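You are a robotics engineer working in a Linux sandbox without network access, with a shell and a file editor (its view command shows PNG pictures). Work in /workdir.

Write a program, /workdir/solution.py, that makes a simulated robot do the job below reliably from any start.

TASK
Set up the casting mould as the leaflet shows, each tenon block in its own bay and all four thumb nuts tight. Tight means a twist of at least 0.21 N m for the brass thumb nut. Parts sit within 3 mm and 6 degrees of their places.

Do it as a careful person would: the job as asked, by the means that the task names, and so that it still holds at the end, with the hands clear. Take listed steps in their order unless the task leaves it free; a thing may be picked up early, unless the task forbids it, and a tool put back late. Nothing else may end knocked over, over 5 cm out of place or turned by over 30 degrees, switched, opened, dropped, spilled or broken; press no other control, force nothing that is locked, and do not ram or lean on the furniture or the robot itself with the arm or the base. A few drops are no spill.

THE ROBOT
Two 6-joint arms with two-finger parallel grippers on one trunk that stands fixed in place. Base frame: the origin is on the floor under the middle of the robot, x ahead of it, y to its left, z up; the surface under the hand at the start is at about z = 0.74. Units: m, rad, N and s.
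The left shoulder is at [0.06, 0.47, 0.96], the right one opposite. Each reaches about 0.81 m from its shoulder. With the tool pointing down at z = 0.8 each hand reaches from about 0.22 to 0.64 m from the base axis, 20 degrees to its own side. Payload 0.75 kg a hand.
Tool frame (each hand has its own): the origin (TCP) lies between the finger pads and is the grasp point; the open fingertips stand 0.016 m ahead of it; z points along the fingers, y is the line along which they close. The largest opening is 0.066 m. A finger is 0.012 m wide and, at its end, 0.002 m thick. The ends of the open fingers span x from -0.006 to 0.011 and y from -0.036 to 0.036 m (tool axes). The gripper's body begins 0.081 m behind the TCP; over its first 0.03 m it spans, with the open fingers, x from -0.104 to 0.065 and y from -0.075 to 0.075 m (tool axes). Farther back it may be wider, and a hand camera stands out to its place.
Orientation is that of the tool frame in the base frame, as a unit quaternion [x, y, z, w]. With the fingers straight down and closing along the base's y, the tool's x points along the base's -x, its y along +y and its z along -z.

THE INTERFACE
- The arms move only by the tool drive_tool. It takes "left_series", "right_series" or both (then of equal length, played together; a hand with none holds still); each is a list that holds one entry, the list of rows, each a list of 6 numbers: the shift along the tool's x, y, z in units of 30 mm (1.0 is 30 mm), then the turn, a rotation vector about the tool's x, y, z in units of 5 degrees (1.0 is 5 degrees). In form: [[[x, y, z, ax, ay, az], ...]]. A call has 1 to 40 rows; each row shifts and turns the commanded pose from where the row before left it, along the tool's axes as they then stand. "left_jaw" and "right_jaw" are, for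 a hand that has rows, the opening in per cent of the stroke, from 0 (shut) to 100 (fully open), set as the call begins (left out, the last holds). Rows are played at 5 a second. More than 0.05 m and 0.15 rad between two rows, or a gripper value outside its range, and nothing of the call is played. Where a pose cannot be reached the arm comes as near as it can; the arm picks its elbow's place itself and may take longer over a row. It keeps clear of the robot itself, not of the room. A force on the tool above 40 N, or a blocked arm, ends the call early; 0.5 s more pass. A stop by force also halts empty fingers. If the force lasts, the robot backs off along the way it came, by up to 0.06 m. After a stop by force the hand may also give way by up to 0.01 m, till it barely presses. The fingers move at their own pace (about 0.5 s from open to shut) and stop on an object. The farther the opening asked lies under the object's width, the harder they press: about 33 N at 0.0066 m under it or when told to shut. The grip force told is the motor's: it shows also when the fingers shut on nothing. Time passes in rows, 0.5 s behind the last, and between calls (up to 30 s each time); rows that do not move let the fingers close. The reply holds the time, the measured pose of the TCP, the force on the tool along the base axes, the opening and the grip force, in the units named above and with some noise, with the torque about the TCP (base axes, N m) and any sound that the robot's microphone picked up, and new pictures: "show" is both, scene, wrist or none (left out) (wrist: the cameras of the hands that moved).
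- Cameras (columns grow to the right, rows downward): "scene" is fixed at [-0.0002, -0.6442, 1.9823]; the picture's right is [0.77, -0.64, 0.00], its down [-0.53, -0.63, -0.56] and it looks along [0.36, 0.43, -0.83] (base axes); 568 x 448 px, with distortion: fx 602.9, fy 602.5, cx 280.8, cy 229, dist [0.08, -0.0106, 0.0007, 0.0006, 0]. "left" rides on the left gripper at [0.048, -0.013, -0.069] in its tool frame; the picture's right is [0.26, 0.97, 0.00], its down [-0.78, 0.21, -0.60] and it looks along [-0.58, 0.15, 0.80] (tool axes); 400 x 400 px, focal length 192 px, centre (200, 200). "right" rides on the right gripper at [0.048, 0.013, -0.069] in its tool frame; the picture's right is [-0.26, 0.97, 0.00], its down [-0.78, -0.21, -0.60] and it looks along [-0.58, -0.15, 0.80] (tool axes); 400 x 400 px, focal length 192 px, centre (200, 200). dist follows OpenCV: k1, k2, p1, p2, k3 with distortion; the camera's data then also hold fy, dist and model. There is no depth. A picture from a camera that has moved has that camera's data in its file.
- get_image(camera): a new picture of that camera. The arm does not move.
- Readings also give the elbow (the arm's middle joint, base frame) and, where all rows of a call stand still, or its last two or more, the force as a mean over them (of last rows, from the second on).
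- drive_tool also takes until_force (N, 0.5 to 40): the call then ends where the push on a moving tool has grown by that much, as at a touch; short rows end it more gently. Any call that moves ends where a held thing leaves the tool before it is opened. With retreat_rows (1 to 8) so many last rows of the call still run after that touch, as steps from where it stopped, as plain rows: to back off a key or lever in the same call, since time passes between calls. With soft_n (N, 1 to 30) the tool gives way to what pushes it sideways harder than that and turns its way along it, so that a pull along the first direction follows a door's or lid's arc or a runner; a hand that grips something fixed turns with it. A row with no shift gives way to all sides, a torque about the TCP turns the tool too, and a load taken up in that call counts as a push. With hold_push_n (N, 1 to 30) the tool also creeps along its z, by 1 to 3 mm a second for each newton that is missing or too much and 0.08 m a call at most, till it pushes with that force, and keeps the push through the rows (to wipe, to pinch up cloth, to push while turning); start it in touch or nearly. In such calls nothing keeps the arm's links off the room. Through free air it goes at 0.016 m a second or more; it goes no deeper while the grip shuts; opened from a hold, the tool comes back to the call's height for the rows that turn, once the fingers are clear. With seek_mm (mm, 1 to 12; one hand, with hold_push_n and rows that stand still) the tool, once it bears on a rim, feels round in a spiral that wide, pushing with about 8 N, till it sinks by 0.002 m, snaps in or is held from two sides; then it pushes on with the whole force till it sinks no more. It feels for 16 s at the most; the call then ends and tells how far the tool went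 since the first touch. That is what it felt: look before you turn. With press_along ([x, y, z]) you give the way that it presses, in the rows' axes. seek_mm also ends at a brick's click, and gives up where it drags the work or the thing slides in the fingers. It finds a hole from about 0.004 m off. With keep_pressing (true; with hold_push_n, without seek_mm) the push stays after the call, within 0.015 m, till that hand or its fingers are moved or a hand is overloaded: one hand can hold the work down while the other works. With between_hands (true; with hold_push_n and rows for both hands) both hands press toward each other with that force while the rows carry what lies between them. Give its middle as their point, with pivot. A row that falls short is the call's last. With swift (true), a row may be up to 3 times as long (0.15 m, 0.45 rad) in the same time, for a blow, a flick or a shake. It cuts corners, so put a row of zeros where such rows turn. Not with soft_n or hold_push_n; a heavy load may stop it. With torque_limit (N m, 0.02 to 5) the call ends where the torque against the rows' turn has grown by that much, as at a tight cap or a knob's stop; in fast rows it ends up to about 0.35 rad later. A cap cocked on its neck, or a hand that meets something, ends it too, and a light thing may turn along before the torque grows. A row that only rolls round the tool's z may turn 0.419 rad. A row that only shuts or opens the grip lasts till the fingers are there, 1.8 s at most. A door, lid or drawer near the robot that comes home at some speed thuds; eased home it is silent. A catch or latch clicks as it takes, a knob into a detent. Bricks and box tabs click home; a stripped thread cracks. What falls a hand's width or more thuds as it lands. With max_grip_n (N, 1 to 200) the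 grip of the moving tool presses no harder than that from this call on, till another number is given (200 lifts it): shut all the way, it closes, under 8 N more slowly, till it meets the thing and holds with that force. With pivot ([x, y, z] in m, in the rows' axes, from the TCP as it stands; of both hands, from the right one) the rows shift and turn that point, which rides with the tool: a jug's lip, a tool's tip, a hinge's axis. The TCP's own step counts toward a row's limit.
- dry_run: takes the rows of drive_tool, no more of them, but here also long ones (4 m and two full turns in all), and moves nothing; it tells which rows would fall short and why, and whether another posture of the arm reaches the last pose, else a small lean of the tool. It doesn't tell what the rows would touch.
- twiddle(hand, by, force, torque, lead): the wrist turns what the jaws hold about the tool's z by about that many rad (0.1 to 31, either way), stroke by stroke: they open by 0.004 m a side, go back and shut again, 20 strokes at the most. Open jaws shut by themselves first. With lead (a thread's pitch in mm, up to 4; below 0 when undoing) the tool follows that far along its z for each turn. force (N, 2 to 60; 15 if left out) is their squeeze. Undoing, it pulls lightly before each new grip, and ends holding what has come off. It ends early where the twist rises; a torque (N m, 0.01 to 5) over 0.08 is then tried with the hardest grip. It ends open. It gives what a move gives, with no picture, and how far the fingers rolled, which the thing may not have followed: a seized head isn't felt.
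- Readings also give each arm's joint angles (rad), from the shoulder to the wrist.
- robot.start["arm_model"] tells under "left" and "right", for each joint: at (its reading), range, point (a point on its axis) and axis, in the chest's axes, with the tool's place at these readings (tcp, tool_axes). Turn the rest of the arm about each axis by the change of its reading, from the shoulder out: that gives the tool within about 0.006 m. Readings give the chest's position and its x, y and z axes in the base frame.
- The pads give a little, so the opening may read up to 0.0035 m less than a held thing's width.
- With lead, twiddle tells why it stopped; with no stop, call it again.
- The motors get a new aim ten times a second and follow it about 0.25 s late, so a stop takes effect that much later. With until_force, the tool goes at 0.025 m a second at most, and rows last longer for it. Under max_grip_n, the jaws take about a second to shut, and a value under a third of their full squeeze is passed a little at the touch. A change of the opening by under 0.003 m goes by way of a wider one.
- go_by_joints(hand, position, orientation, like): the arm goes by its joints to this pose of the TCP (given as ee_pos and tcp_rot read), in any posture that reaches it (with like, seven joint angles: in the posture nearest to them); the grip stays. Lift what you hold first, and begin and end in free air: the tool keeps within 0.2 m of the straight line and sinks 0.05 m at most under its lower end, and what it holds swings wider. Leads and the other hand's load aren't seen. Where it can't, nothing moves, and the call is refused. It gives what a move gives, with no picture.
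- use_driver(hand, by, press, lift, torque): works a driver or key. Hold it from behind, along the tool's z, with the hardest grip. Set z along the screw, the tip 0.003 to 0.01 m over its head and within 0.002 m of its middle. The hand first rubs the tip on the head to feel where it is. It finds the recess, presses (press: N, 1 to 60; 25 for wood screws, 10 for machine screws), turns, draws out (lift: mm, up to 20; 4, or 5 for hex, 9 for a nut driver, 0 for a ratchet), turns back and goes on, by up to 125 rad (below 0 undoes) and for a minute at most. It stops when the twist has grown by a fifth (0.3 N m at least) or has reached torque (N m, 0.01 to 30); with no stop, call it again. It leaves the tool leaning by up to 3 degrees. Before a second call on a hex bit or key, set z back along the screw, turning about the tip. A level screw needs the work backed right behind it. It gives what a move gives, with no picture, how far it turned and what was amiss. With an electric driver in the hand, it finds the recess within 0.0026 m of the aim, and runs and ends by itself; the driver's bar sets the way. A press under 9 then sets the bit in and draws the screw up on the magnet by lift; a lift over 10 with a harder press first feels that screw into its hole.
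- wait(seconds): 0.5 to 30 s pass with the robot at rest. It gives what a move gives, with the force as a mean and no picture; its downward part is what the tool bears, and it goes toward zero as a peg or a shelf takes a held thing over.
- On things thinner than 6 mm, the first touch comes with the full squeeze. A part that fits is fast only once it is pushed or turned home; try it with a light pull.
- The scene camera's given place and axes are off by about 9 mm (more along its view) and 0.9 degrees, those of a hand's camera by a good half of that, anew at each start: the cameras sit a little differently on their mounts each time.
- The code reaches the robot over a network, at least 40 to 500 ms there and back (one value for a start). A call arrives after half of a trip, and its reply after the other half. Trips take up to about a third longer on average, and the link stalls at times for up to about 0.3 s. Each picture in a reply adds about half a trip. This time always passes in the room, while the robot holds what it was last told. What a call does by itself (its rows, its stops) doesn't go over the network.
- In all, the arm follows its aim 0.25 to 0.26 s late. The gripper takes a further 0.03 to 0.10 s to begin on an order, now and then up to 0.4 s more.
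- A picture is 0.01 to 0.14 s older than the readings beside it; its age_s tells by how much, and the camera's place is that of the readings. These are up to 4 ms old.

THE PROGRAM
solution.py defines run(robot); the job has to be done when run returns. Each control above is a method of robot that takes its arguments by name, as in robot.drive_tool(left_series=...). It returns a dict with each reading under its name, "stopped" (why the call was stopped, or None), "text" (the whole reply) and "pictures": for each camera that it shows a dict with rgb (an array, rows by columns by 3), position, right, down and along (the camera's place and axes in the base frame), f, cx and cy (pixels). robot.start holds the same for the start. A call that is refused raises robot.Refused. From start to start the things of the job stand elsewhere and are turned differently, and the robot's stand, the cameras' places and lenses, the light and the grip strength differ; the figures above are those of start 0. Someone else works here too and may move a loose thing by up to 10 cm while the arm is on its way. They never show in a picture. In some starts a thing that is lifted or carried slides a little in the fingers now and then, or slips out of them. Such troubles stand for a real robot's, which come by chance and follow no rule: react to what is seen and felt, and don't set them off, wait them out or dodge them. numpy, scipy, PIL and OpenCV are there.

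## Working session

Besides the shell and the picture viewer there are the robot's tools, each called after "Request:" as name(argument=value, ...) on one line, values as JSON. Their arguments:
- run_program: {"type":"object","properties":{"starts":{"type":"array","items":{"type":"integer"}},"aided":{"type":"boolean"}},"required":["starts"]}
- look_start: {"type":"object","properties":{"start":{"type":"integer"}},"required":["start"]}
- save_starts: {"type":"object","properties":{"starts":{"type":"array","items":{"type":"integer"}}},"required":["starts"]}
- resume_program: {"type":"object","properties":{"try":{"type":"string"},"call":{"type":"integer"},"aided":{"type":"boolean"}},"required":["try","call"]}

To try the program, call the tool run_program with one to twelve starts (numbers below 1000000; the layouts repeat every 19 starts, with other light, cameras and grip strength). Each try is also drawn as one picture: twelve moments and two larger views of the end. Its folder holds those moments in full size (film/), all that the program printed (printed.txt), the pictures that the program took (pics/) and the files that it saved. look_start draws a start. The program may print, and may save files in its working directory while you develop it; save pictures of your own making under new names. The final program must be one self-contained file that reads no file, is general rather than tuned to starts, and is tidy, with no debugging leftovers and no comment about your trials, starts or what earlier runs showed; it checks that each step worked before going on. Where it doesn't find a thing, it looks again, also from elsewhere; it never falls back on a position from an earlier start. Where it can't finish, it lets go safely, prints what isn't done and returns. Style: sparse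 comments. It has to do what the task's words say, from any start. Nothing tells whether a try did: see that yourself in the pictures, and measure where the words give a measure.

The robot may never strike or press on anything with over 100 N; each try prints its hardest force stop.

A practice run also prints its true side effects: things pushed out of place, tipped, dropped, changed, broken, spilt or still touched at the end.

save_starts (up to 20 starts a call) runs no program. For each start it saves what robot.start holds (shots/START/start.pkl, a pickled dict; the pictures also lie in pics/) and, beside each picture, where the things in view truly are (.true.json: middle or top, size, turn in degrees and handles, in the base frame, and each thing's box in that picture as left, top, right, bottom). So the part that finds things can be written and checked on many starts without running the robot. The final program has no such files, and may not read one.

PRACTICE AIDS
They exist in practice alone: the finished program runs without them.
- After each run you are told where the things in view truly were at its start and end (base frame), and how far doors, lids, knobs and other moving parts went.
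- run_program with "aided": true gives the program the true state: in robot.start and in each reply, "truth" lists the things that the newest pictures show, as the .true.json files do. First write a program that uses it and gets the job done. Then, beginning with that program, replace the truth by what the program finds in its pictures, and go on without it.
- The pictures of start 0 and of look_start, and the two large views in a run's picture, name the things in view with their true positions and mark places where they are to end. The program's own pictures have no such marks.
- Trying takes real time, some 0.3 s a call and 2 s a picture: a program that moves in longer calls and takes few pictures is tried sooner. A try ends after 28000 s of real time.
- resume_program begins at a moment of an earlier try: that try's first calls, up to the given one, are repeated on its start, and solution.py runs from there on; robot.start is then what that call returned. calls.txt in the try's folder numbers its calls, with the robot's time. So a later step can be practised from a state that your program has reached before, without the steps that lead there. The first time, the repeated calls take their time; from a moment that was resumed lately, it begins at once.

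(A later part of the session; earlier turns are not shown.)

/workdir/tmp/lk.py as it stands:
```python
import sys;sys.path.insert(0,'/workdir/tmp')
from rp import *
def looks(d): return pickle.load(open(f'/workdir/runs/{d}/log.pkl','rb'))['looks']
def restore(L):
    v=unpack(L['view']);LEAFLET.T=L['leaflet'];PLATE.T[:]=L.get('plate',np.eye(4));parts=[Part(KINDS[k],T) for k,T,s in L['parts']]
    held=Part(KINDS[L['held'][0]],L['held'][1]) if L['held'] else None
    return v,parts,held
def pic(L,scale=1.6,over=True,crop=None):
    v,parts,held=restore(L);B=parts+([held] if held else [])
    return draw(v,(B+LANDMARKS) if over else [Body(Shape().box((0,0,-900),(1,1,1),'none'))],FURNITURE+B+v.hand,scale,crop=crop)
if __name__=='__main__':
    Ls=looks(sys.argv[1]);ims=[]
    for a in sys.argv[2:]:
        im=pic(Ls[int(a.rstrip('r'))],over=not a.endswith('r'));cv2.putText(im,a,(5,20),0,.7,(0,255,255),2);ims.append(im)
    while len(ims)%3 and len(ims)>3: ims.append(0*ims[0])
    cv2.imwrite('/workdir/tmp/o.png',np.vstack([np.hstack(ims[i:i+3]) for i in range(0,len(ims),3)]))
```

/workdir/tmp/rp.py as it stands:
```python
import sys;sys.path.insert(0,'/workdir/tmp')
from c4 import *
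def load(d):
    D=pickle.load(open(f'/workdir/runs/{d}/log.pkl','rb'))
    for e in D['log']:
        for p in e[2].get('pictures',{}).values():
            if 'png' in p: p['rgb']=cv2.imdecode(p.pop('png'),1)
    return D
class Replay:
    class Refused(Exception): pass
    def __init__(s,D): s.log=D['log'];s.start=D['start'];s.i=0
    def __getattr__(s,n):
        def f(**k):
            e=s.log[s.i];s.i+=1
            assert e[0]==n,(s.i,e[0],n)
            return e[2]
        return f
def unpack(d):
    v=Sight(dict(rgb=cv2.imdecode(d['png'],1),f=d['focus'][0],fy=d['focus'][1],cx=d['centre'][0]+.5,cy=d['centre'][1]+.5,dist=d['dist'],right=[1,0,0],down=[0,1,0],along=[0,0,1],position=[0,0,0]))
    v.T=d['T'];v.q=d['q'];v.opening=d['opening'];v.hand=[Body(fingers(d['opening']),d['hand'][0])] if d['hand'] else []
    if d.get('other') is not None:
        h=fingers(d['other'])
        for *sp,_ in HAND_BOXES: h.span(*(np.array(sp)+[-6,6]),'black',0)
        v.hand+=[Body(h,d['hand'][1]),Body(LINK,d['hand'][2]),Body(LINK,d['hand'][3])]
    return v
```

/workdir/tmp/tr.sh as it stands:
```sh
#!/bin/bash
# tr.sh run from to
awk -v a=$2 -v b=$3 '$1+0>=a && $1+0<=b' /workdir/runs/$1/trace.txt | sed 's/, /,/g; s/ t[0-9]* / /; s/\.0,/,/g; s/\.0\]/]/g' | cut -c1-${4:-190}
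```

View /workdir/tmp/o.png

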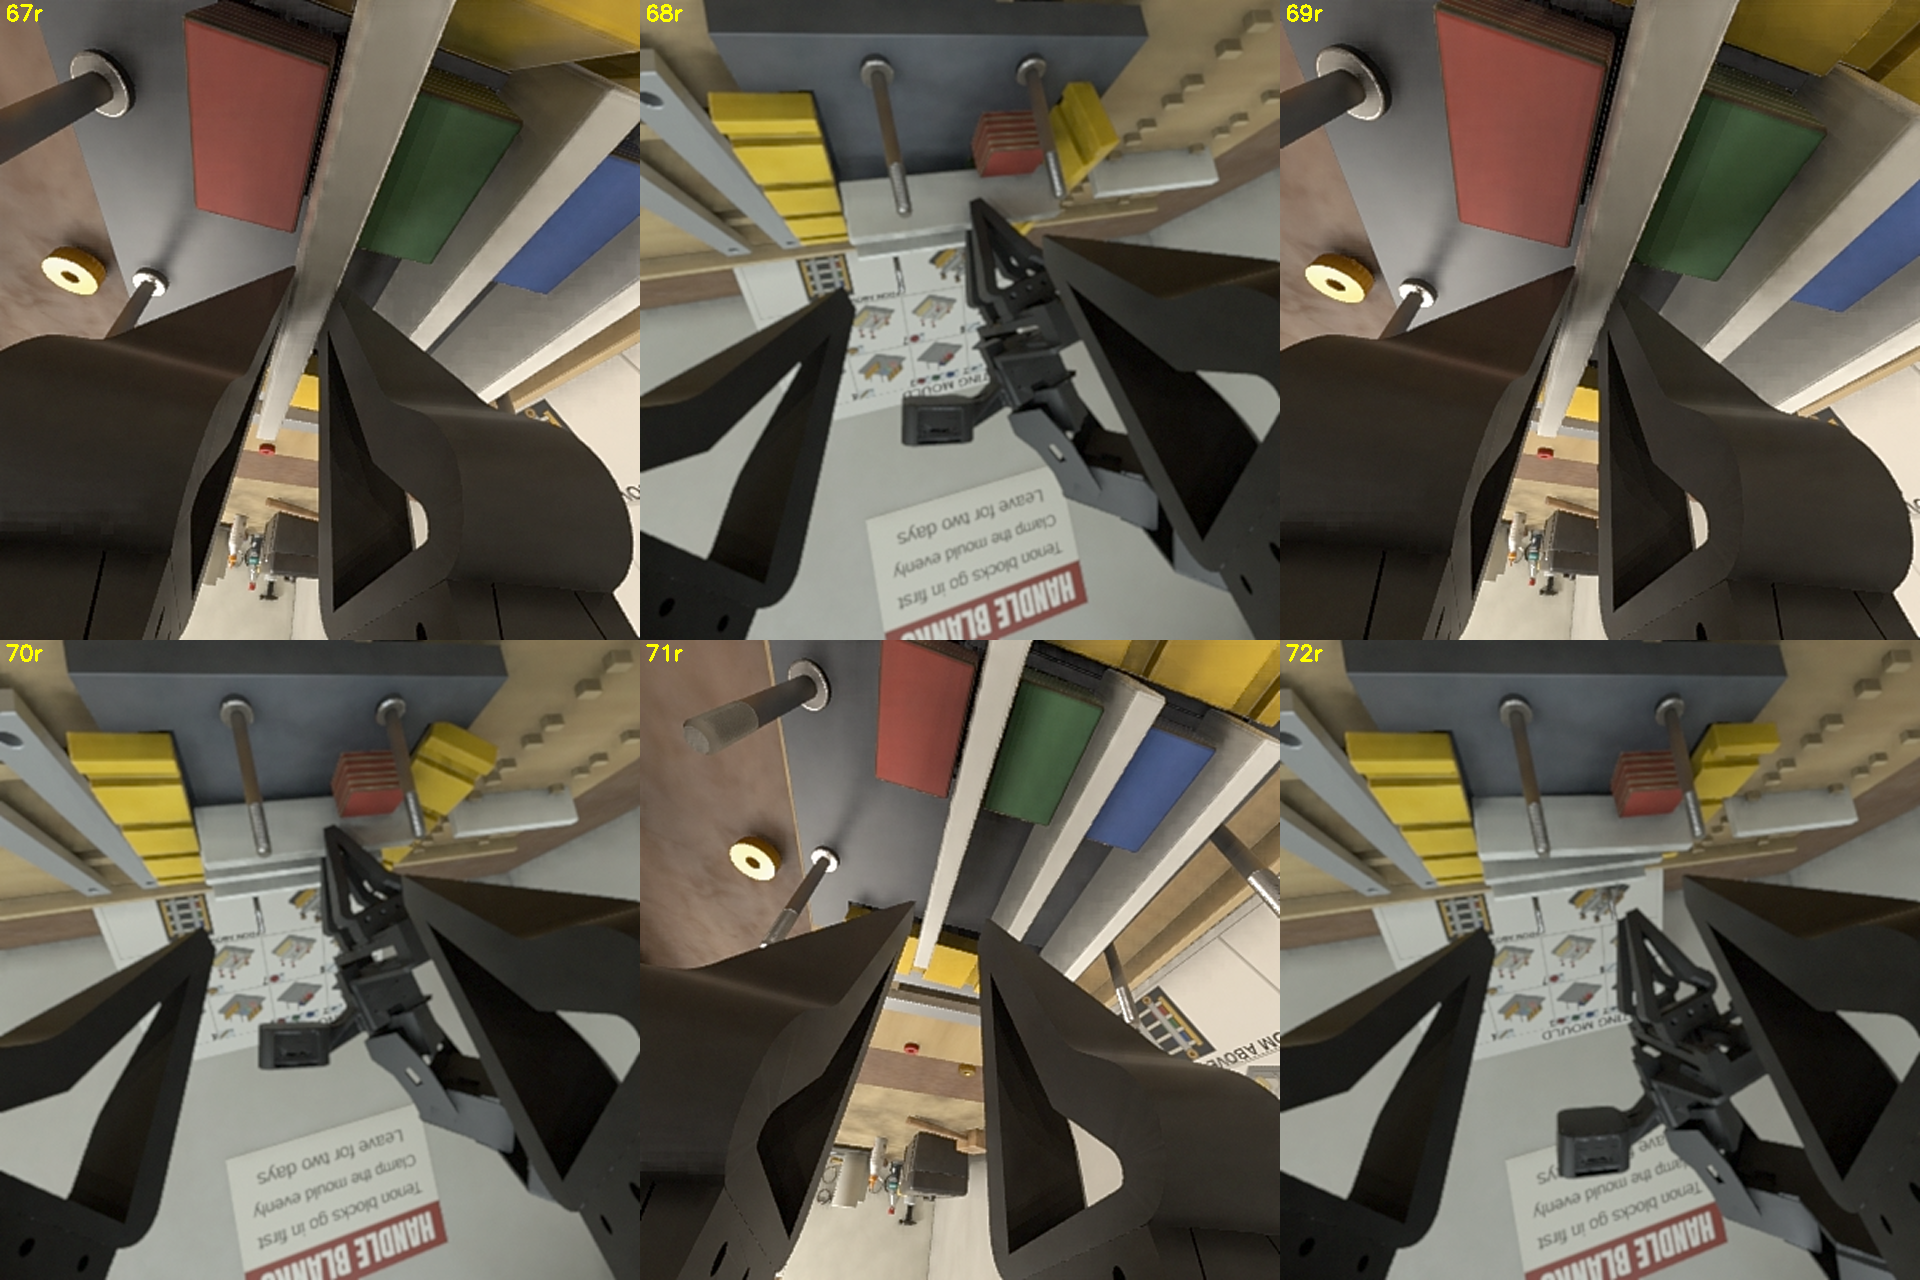

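```bash
cd /workdir && export OPENBLAS_NUM_THREADS=1 && cat tmp/lg.py; python3 tmp/lg.py 021_start3 240 256; python3 tmp/lk.py 021_start3 62 63 64 65 66 68
```

```text
import sys;sys.path.insert(0,'/workdir/tmp')
from rp import *
D=pickle.load(open(f'/workdir/runs/{sys.argv[1]}/log.pkl','rb'))
for n in range(int(sys.argv[2]),int(sys.argv[3])+1):
    nm,k,r,tag,A=D['log'][n-1]
    if nm=='get_image': print(n,nm,k);continue
    h='left' if 'left_series' in k or k.get('hand')=='left' else 'right';s=np.array([-1,1,1,-1,1,-1]) if h=='left' else 1
    aim=D['log'][min(n,len(D['log'])-1)][4][h=='right'][0]
    print(n,nm,h,len(k.get(h+'_series',[[]])[0]),{a:b for a,b in k.items() if 'series' not in a and a not in('like','position','orientation')},'q',(np.array(r[h+'_joint angles'])[[0,1,3,4,5,6]]*s).round(2).tolist(),'aim',aim.round(2).tolist(),'F',r[h+'_wrist_force'],'w',r[h+'_grip_width'],r['stopped'],'|',r['text'].split('\n')[0][:150] if len(sys.argv)>4 else '')
240 get_image {'camera': 'left'}
241 get_image {'camera': 'right'}
242 drive_tool left 6 {} q [-0.72, 1.06, 0.54, -0.27, 1.49, 0.88] aim [-0.73, 1.0, 0.56, -0.28, 1.48, 0.88] F [25.3, -21.2, -3.1] w 0.0088 None | 
243 drive_tool left 6 {} q [-0.73, 1.04, 0.55, -0.27, 1.49, 0.88] aim [-0.73, 0.98, 0.58, -0.27, 1.47, 0.88] F [25.6, -22.6, -1.4] w 0.0088 None | 
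244 drive_tool left 6 {} q [-0.72, 1.03, 0.57, -0.27, 1.48, 0.88] aim [-0.73, 0.98, 0.58, -0.27, 1.47, 0.88] F [25.8, -23.2, -2.4] w 0.0088 None | 
245 drive_tool left 11 {} q [-0.75, 0.9, 0.88, -0.21, 1.2, 0.9] aim [-0.76, 0.84, 0.91, -0.21, 1.18, 0.91] F [20.4, -19.3, -3.0] w 0.0088 None | 
246 get_image {'camera': 'left'}
247 get_image {'camera': 'right'}
248 drive_tool left 2 {} q [-0.74, 0.89, 0.92, -0.22, 1.17, 0.92] aim [-0.74, 0.86, 0.93, -0.23, 1.16, 0.91] F [14.8, -15.3, -2.2] w 0.0088 None | 
249 get_image {'camera': 'left'}
250 get_image {'camera': 'right'}
251 drive_tool left 6 {} q [-0.74, 0.9, 0.94, -0.24, 1.13, 0.93] aim [-0.74, 0.91, 0.94, -0.24, 1.13, 0.93] F [-1.8, 0.2, 7.6] w 0.0088 None | 
252 get_image {'camera': 'left'}
253 get_image {'camera': 'right'}
254 drive_tool left 1 {} q [-0.74, 0.9, 0.94, -0.24, 1.13, 0.94] aim [-0.74, 0.9, 0.93, -0.24, 1.14, 0.92] F [-10.1, 8.3, 0.9] w 0.0088 None | 
255 drive_tool left 2 {'left_jaw': 33.33333333333333} q [-0.74, 0.91, 0.94, -0.24, 1.14, 0.93] aim [-0.74, 0.9, 0.93, -0.24, 1.14, 0.92] F [-7.5, 6.7, 2.4] w 0.0221 None | 
256 drive_tool left 10 {} q [-0.74, 0.85, 0.83, -0.22, 1.31, 0.89] aim [-0.74, 0.8, 0.81, -0.22, 1.31, 0.88] F [1.7, -3.3, -6.8] w 0.0221 None | 
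```

View /workdir/tmp/o.png

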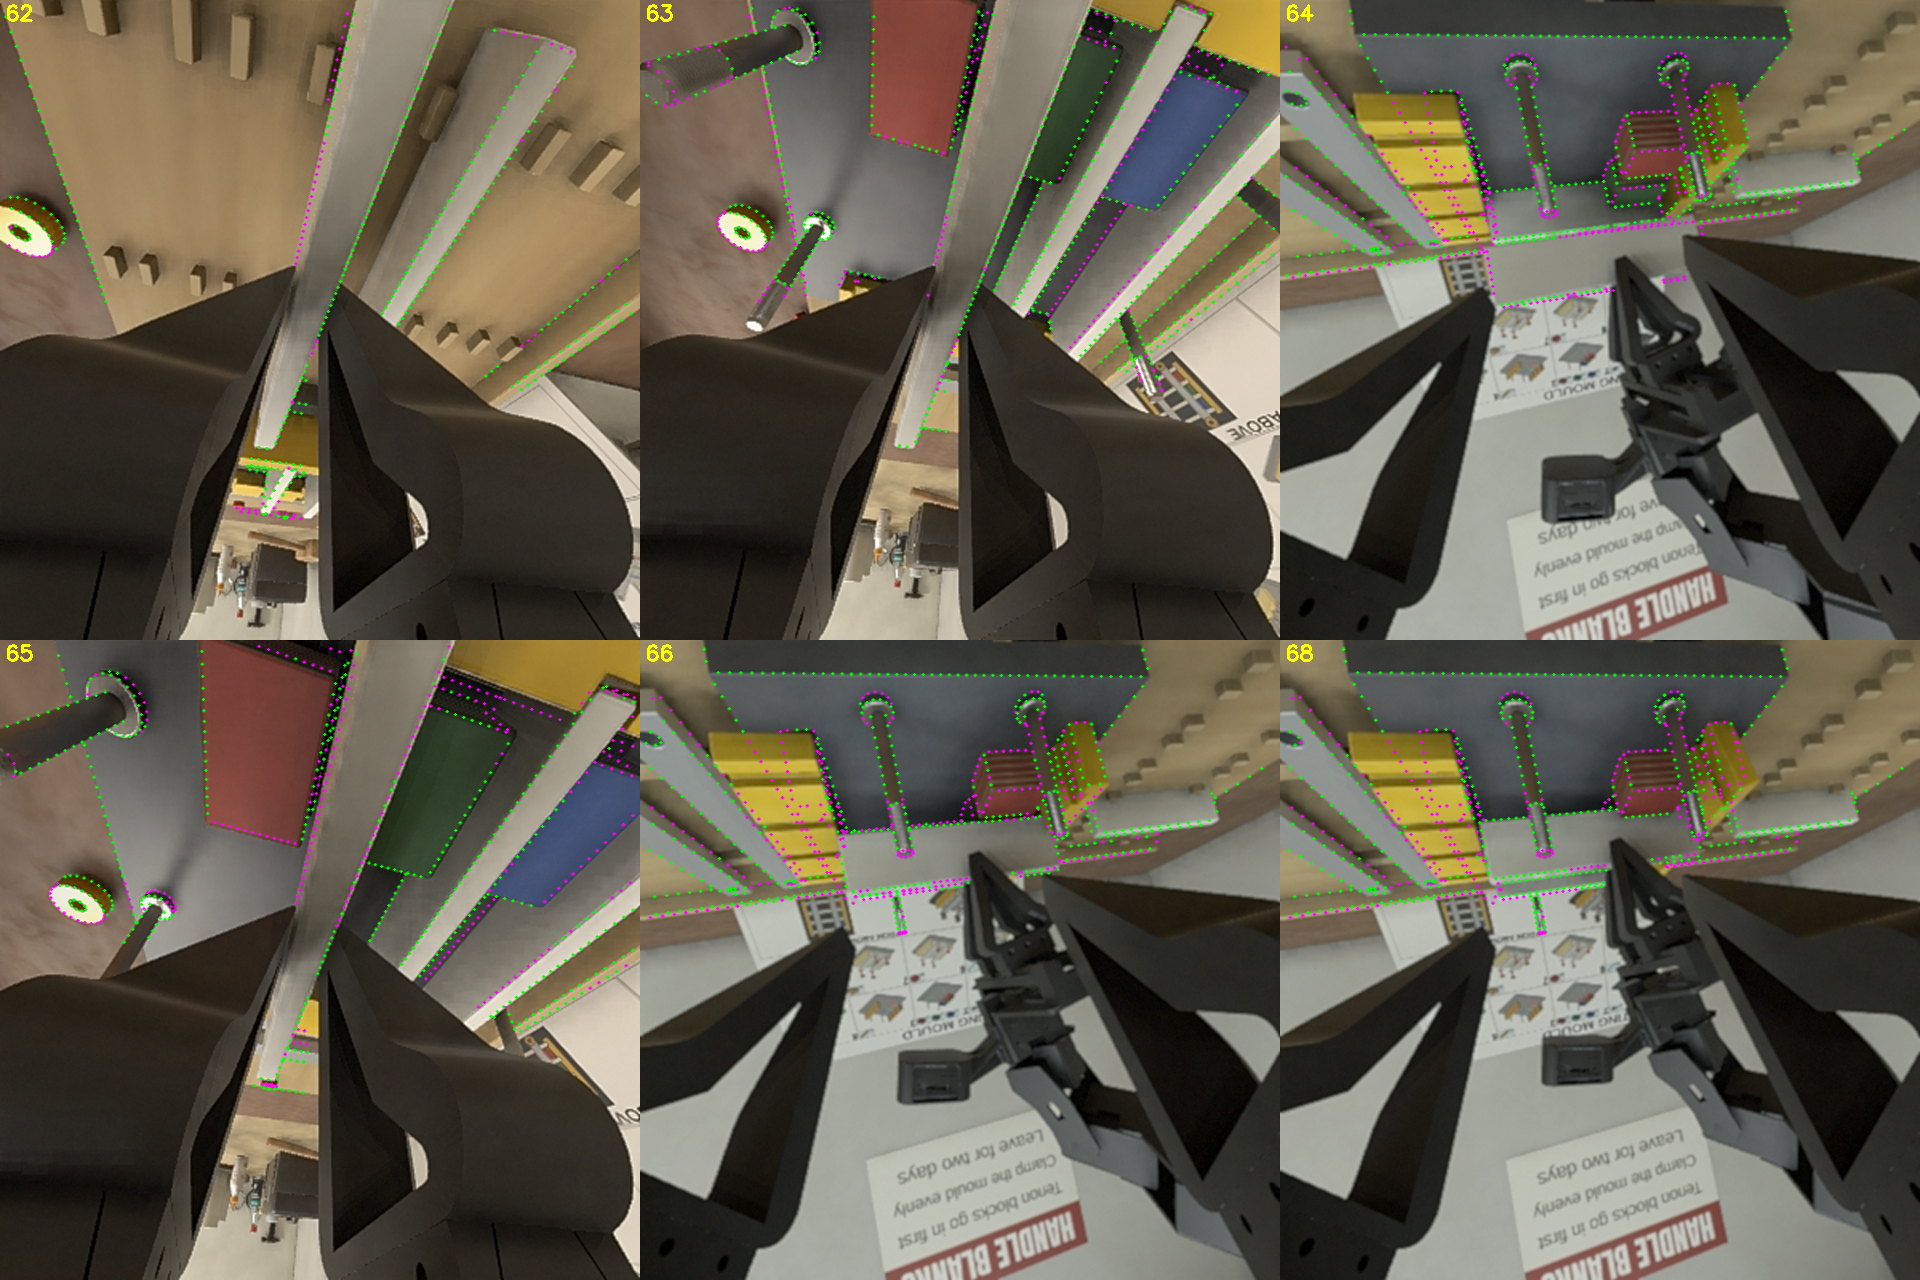

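```bash
cd /workdir && tmp/tr.sh 021_start2 162 330 170; echo; tmp/tr.sh 021_start6 312 360 170
```

```text
162  look#32 cam [0.5,0.48] dr [1.6,0.9] pl [0.4,1.8,0]
162  SEATED end wall at (0,-83) mm on the plate [0.63,0.63][0.72,0.73] 
162 SNAP end wall at (0,83) mm on the plate
162 plan end wall [86,255,23] tilt0 left c0.3 lean0 [0,0,15] direct
164  look#34 cam [0.55] dr [0.4] pl [0.2,1.4,0.1]
164  confirm True fit0.42 [-0,0.6,0][-0,0.1,-0.1]
165  land [0.7]
169  look#35 cam [0.54] dr [0.2] pl [0.1,0.4,0] held[0.57,0.56,0.56][0.66,0.65,0.65] [-1.6,0.9,-1.2][-0.1,-0.5,-0.1] at [83.1,257.3,65.9] w15.1
169  taken [-1.1,0.9,-3.6][-0.1,-0.4,-0.1]
169 insert end wall at (0,83) mm on the plate
171  watch 2 [-22,-148,187]
173  look#36 cam [0.32,0.49] dr [0.4,0.6] pl [0.5,0.7,0] held[0.46,0.46,0.46][0.55,0.55,0.55] [0.6,0.2,-0.7][-0.4,0.6,-0] at [-4.7,84.2,63.3] w15.1
173   sunk [-16.8,-16.7,-19.8,-19.7]
176  land [3.5,1.5,0.6]
177   peck 1 [-0.2,-0.6,-4.4][-0.2,-0.7,0.2]
179  look#38 cam [0.56,0.47] dr [0.6,0.7] pl [0.5,0.6,0] held[0.53,0.53,0.53][0.62,0.62,0.62] [0,0,0.3][0.4,0.6,0.2] at [0.5,83.2,40.6] w15.1
179   sunk [4.4,4.2,4.6,4.4]
179   in [4.4,4.2,4.6,4.4]
184  look#40 cam [0.55,0.47] dr [1,0.7] pl [0.6,0.5,0]
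184  SEATED end wall at (0,83) mm on the plate [0.53,0.53][0.62,0.62] 
184 SNAP bay wall at (69,0) mm on the plate
184 plan bay wall [-98,255,21] tilt0 left c0.7 lean20 [12,0,14] direct
186  look#42 cam [0.64] dr [0.2] pl [0.4,0,0.1]
186  confirm True fit0.54 [0.1,0.2,-0][0.1,-0,0.1]
187  land [0.7]
191  look#43 cam [0.7] dr [0.3] pl [0.4,0,0.1] held[0.56,0.48,0.57][0.63,0.56,0.64] [0.5,0.8,-1.3][0.2,-0.1,-0.3] at [-99.4,257.6,66.8] w9.2
191  taken [1.9,0.8,-1.6][0.2,0.2,-0.3]
191 insert bay wall at (69,0) mm on the plate
194  watch 2 [-118,-96,201]
196  look#44 cam [0.6,0.51] dr [0.6,0.3] pl [-0.1,1,-0.1] held[0.49,0.49,0.49][0.54,0.53,0.53] [-1.6,0.3,0.9][-0.1,-0.4,0.6] at [66,3.9,99.4] w9.2
196   sunk [-15.9,-15.9,-14.9,-14.8]
196   slots [68.8,0.7] -0.09 ['[0,0,0][0.2,-0,0]','[-0.2,0,-0][0.7,0,0.1]']
199  land [5.3,2.4,3.1]
200   peck 1 [-1.4,3.1,-11.7][-0,0.1,0]
202  look#46 cam [0.62,0.49] dr [0.4,0.3] pl [0.1,1,-0.2] held[0.56,0.55,0.56][0.63,0.62,0.63] [-1.6,0.1,1.6][0,-2.4,0.2] at [69.4,6.1,70.4] w9.2
202   sunk [10.2,10.2,17,17]
205  look#48 cam [0.61,0.48] dr [0.2,0.2] pl [-0,0.3,0.1] held[0.47,0.56,0.56][0.53,0.63,0.63] [-0.3,-0.2,-2][-0.2,-2.3,0.2] at [71.3,5.5,64.3] w9.2
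208  look#50 cam [0.59,0.48] dr [0.5,0.2] pl [0,1,-0.2] held[0.59,0.6,0.59][0.66,0.67,0.66] [-1.5,0.4,-0.4][0.1,-2.8,-0.5] at [72.4,4.5,46.5] w9.2
208   in [34.5,34.5,40.5,40.5]
213  look#52 cam [0.61,0.43] dr [0.8,0.4] pl [0.4,0.9,-0]
213  NOT SEATED bay wall at (69,-0) mm on the plate [0.32,0.71][0.39,0.79] [3.3,6,4.4][3.5,-2,1.4] fit0.71
213 SNAP bay wall at (69,-0) mm on the plate
213 plan bay wall [73,7,47] tilt4 left c0.7 lean17 [12,0,14] direct
215  look#54 cam [0.53] dr [0.1] pl [0.1,0.4,0]
215  confirm True fit0.71 [-0.9,-0.2,0.4][0.3,2.1,0.1]
219  land [3,1.9,2.2,1.7]
224  look#55 cam [0.51] dr [0.3] pl [0.1,0.8,0.1] held[0.7,0.74,0.78][0.78,0.82,0.87] [-1.1,0.1,-3.7][-0.3,1.7,-0.6] at [70.6,9.6,95.1] w9.0
224  taken [0.5,0.1,-4.2][-0.3,1.9,-0.6]
224 insert bay wall at (69,-0) mm on the plate
226  watch 2 [-116,-95,199]
228  look#56 cam [0.53,0.5] dr [0.4,0.3] pl [-0.2,1,-0.2] held[0.4,0.4,0.45][0.46,0.46,0.52] [-3.3,0.5,2.1][-0.9,0.1,0.4] at [65.8,2.3,101.4] w9.0
228   sunk [-18,-18,-16.8,-16.9]
228   slots [69,1] -0.24 ['[0.1,-0,0][0.5,0,0.2]','[0.3,0.2,-0][0,0,0.1]']
231  land [5.6,2.2,1.7]
232   peck 1 [-0.1,3,-7.2][0,-0.1,0.7]
234  look#58 cam [0.5,0.48] dr [0.3,0.4] pl [0.3,1.1,-0.3] held[0.52,0.52,0.52][0.6,0.6,0.6] [0.1,0,-0.3][-0.1,0.7,-0.2] at [68,6.1,77.3] w9.0
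234   sunk [5.5,5.5,7.9,7.9]
237  look#60 cam [0.48,0.49] dr [0.8,0.4] pl [0.7,1,-0.4] held[0.58,0.58,0.58][0.66,0.66,0.66] [0.2,-0.1,-0.2][0.1,0.2,-0] at [68.6,6,66.5] w9.0
240  look#62 cam [0.45,0.49] dr [0.4,0.3] pl [-0,0.9,-0.3] held[0.65,0.64,0.63][0.73,0.72,0.71] [0.7,0.5,0.5][-0.2,2.5,0.4] at [68.8,2.3,49.3] w9.0
240   in [31.5,31.4,38,37.9]
245  look#64 cam [0.55,0.44] dr [0.8,0.3] pl [0.8,1,-0.3]
245  NOT SEATED bay wall at (69,0) mm on the plate [0.44,0.77][0.53,0.85] [0.1,3.1,3.9][3.2,-2.1,-0.1] fit0.77
245 SNAP bay wall at (69,0) mm on the plate
245 plan bay wall [70,4,47] tilt4 left c0.7 lean17 [12,0,14] direct
247  look#66 cam [0.53] dr [0.1] pl [0.1,0.3,0.1]
247  confirm True fit0.69 [-1.2,0.1,0.4][-0.1,2.1,0.3]
251  land [3,2.1,5.1,1.9]
256  look#67 cam [0.53] dr [0.3] pl [0.1,0.7,-0] held[0.68,0.69,0.79][0.76,0.77,0.87] [0.1,-0.2,-7.1][-0.4,3.2,-0.8] at [66.8,9.4,98.7] w9.0
256  taken [1,-0.2,-9.1][-0.4,3.2,-0.8]
256 insert bay wall at (69,0) mm on the plate
258  watch 2 [-152,-50,164]
260  look#68 cam [0.52,0.42] dr [0.9,0.3] pl [0.8,0.9,0.1] held[0.46,0.46,0.43][0.51,0.51,0.48] [-0.6,0.1,0.5][-0.1,0.1,-0] at [67.2,6.8,101.6] w9.0
260   sunk [-18.1,-18,-17.1,-17.1]
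260   slots [69.9,1.2] 0.02 ['[-0.1,0.1,0][0.1,0,0.3]','[0.2,-0.3,-0][-0.1,0,0.1]']
263  land [3.9,2.3,1.5]
264   peck 1 [-0.5,3.5,-7][-0.1,-0.3,0.3]
266  look#70 cam [0.48,0.39] dr [0.9,0.4] pl [0.6,0.8,0.1] held[0.45,0.45,0.47][0.51,0.51,0.53] [0.3,-0,0.3][0.1,0.4,0] at [68.3,6.5,76.7] w9.0
266   sunk [6.8,6.8,7.7,7.7]
269  look#72 cam [0.46,0.43] dr [1.3,0.1] pl [0.9,0.5,0] held[0.5,0.51,0.51][0.57,0.57,0.57] [0.6,0,-0.2][-0.1,0.2,0.1] at [70.9,4.2,66.8] w9.0
272  look#74 cam [0.46,0.42] dr [0.8,0.2] pl [-0,1.1,-0.1] held[0.41,0.58,0.6][0.46,0.63,0.65] [-4.3,0.1,1.1][0,7.4,-0.1] at [69.5,-3.6,50.7] w9.0
272   in [23.7,23.6,42.7,42.6]
277  look#76 cam [0.53,0.38] dr [0.6,0.2] pl [0.9,0.6,0]
277  NOT SEATED bay wall at (69,0) mm on the plate [0.26,0.71][0.33,0.79] [1.9,-2.7,7][5.9,-3.6,-0.7] fit0.71
277 SNAP bay wall at (69,0) mm on the plate
277 plan bay wall [72,-2,50] tilt7 left c0.9 lean14 [12,-0,14] direct
279  look#78 cam [0.54] dr [0.1] pl [0.2,0.3,0.1]
279  confirm True fit0.71 [-0,0.3,0.1][0.1,-0.3,-0.1]
283  land [4.5,1.4,1.7,1.5]
287  look#79 cam [0.56] dr [0.1] pl [0.1,0.7,0] held[0.27,0.68,0.76][0.34,0.76,0.84] [-1.2,-0.5,-7.3][-0.3,3.9,-0.8] at [67.4,1.6,99.1] w9.1
287  taken [-1.2,-0.5,-8.8][-0.3,3.8,-0.8]
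287 insert bay wall at (69,0) mm on the plate
289  watch 2 [-150,-50,161]
291  look#80 cam [0.54,0.41] dr [0.7,0.2] pl [0.9,0.8,0.1] held[0.46,0.46,0.45][0.51,0.51,0.51] [-0.3,0,-0.1][0,0.2,-0.1] at [67.8,8,99.7] w9.1
291   sunk [-16.3,-16.2,-15.1,-15.1]
291   slots [70.3,0.9] 0.24 ['[0.7,-0.1,0][-0.1,0,0.1]','[0.2,-0.2,0][-0.2,-0,0.1]']
294  land [4.1,2.1,0.6]
295   peck 1 [-0.1,4.4,-9.3][0.1,-0,0.4]
297  look#82 cam [0.49,0.37] dr [1.4,0.2] pl [1,0.6,-0] held[0.44,0.44,0.46][0.5,0.5,0.53] [-3.3,0.2,3][0.2,-0.3,0.1] at [69.5,2.5,73.1] w8.9
297   sunk [11.1,11.1,10.6,10.7]
300  look#84 cam [0.46,0.39] dr [0.5,0.2] pl [-0.1,1.1,0.1] held[0.5,0.49,0.51][0.57,0.56,0.57] [-0.4,0.1,0.3][-0,-0,-0] at [69.6,3.6,66.9] w8.9
303  look#86 cam [0.42,0.39] dr [1.2,0.1] pl [1.1,0.6,-0.1] held[0.26,0.57,0.58][0.29,0.62,0.63] [2,0.2,-1][-0.2,9,-0.2] at [70.8,-1.1,51.8] w8.9
303   in [20.3,20.3,43.7,43.6]
308  look#88 cam [0.54,0.39] dr [0.8,0.2] pl [0.9,0.7,0]
308  NOT SEATED bay wall at (69,0) mm on the plate [0.22,0.65,0.64][0.29,0.72,0.71] [1.6,0.5,7.2][5.9,-3.5,-1] fit0.65
308 SNAP bay wall at (69,0) mm on the plate
308 plan bay wall [72,1,50] tilt7 left c0.8 lean15 [12,-0,14] direct
310  look#90 cam [0.52] dr [0.1] pl [0.2,0.3,0.1]
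310  confirm True fit0.65 [-1.6,0.7,0.5][0.2,3.7,0.4]
314  land [3.5,1.2,4.4,4.7]
315 TROUBLE the fingers did not get down round the bay wall
315 PRINT bay wall at (69,0) mm on the plate: the fingers did not get down round the bay wall
315 recover
321  look#91 cam [0.52] dr [0.1] pl [-0.2,0.1,0.2]
324  look#92 cam [0.47] dr [0.4] pl [0.2,0.7,0.1]
324  SEATED blue tenon block at (46,47) mm on the plate [0.46,0.48][0.77,0.79] 
324  SEATED green tenon block at (0,47) mm on the plate [0.54,0.55][0.91,0.92] 
324  SEATED red tenon block at (-46,47) mm on the plate [0.61,0.6][0.95,0.94] 
324  SEATED end wall at (0,-83) mm on the plate [0.55,0.56][0.64,0.65] 
324  NOT SEATED end wall at (0,83) mm on the plate [0.15,0.23,0.24][0.2,0.29,0.36] [-0,14.8,-9.7][91.5,4.5,2.6] fit0.24
324 SNAP end wall at (0,83) mm on the plate
324 plan end wall [0,98,30] tilt88 left c18.5 lean50 [-82,-0,-0] stop
326  look#93 cam [0.44] dr [0.4] pl [0.6,-0,0.1]
326  confirm True fit0.50 [-0.2,-0,-0.3][-0.4,-0.8,-4.3]
328  land [2.3,1.2]

313  look#85 cam [0.51,0.45] dr [1.5,0.3] pl [1.4,0.4,-0.1] held[0.58,0.57,0.58][0.64,0.63,0.64] [0.7,0,-0.1][0.1,-0.1,-0.1] at [-67.6,4.1,69.1] w9.2
316  look#87 cam [0.44,0.49] dr [1.6,0.2] pl [1.4,0.4,-0.1] held[0.44,0.62,0.63][0.49,0.68,0.68] [1.5,0,0.3][-0,0.4,-0] at [-68.3,3.5,46.5] w9.2
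316   in [37.9,38,36.9,37]
321  look#89 cam [0.64,0.5] dr [1.8,0.3] pl [1.3,0.6,-0]
321  SEATED bay wall at (-69,0) mm on the plate [0.75,0.78][0.83,0.87] 
321 SNAP clamp bar at (0,42) mm on the plate
321 plan clamp bar [15,-149,16] tilt0 left c3.8 lean40 [-45,0,2] direct
324  look#91 cam [0.31] dr [0.2] pl [1.3,0.6,-0]
324  confirm True fit0.52 [0.4,-0.1,-0.1][0,-0,0.1]
327  land [2.3,2,0.7]
329 TROUBLE the fingers did not get down round the clamp bar
329 PRINT clamp bar at (0,42) mm on the plate: the fingers did not get down round the clamp bar
329 recover
334  look#92 cam [0.62] dr [0.4] pl [-0.2,0.2,0]
337  look#93 cam [0.56] dr [0.3] pl [-0.1,-0.1,-0]
337  SEATED blue tenon block at (46,47) mm on the plate [0.64,0.65][1.03,1.03] 
337  SEATED green tenon block at (0,47) mm on the plate [0.59,0.6][0.98,0.99] 
337  SEATED red tenon block at (-46,47) mm on the plate [0.5,0.52][0.84,0.86] 
337  NOT SEATED end wall at (0,-83) mm on the plate [0.07,0.26,0.32][0.05,0.22,0.41] [-0.5,-32.3,-22.6][-81.2,-0.7,0.1] fit0.32
337  SEATED end wall at (0,83) mm on the plate [0.58,0.58][0.66,0.66] 
337  SEATED bay wall at (69,0) mm on the plate [0.79,0.81][0.81,0.83] 
337  SEATED bay wall at (23,-0) mm on the plate [0.77,0.81][0.81,0.84] 
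337  SEATED bay wall at (-23,0) mm on the plate [0.82,0.82][0.88,0.88] 
337  SEATED bay wall at (-69,0) mm on the plate [0.82,0.83][0.9,0.91] 
337 SNAP end wall at (0,-83) mm on the plate
337 plan end wall [-1,-115,17] tilt81 right c20.3 lean6 [3,-8,-0] stop
339  look#94 cam [0.54] dr [0.2] pl [-1.1,-0.4,0]
339  confirm True fit0.36 [-1.3,-0.6,2.3][2,0.7,-0.5]
342  land [2.4,1.8,0.9]
345 TROUBLE the fingers did not close on the end wall
345 PRINT end wall at (0,-83) mm on the plate: the fingers did not close on the end wall
345 recover
351  look#95 cam [0.59] dr [0.1] pl [-0.3,0.7,0.1]
354  look#96 cam [0.63] dr [0.3] pl [-0.1,0.4,-0]
354  SEATED blue tenon block at (46,47) mm on the plate [0.63,0.63][1.02,1.02] 
354  SEATED green tenon block at (0,47) mm on the plate [0.65,0.66][1.04,1.05] 
354  SEATED red tenon block at (-46,47) mm on the plate [0.55,0.56][0.91,0.91] 
354  SEATED end wall at (0,83) mm on the plate [0.63,0.63][0.71,0.71] 
354  SEATED bay wall at (69,0) mm on the plate [0.78,0.81][0.81,0.84] 
354  SEATED bay wall at (23,-0) mm on the plate [0.8,0.8][0.83,0.83] 
354  SEATED bay wall at (-23,0) mm on the plate [0.81,0.81][0.86,0.87] 
354  SEATED bay wall at (-69,0) mm on the plate [0.82,0.83][0.9,0.91] 
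354 SNAP end wall at (0,-83) mm on the plate
354 plan end wall [-2,-116,20] tilt79 right c18.4 lean8 [2,-8,0] stop
356  look#97 cam [0.65] dr [0.2] pl [-1.1,0.4,0]
356  confirm True fit0.40 [-6.4,-1.9,3.2][-100.7,1.1,-0.8]
356 plan end wall [-8,-118,23] tilt0 right c2.9 lean10 [8,0,8] stop
358  look#98 cam [0.59] dr [0.2] pl [-1.6,0.3,0]
358  confirm True fit0.42 [0.1,-0,-0.1][0.1,0,0]
360  land [3.9,1]
```

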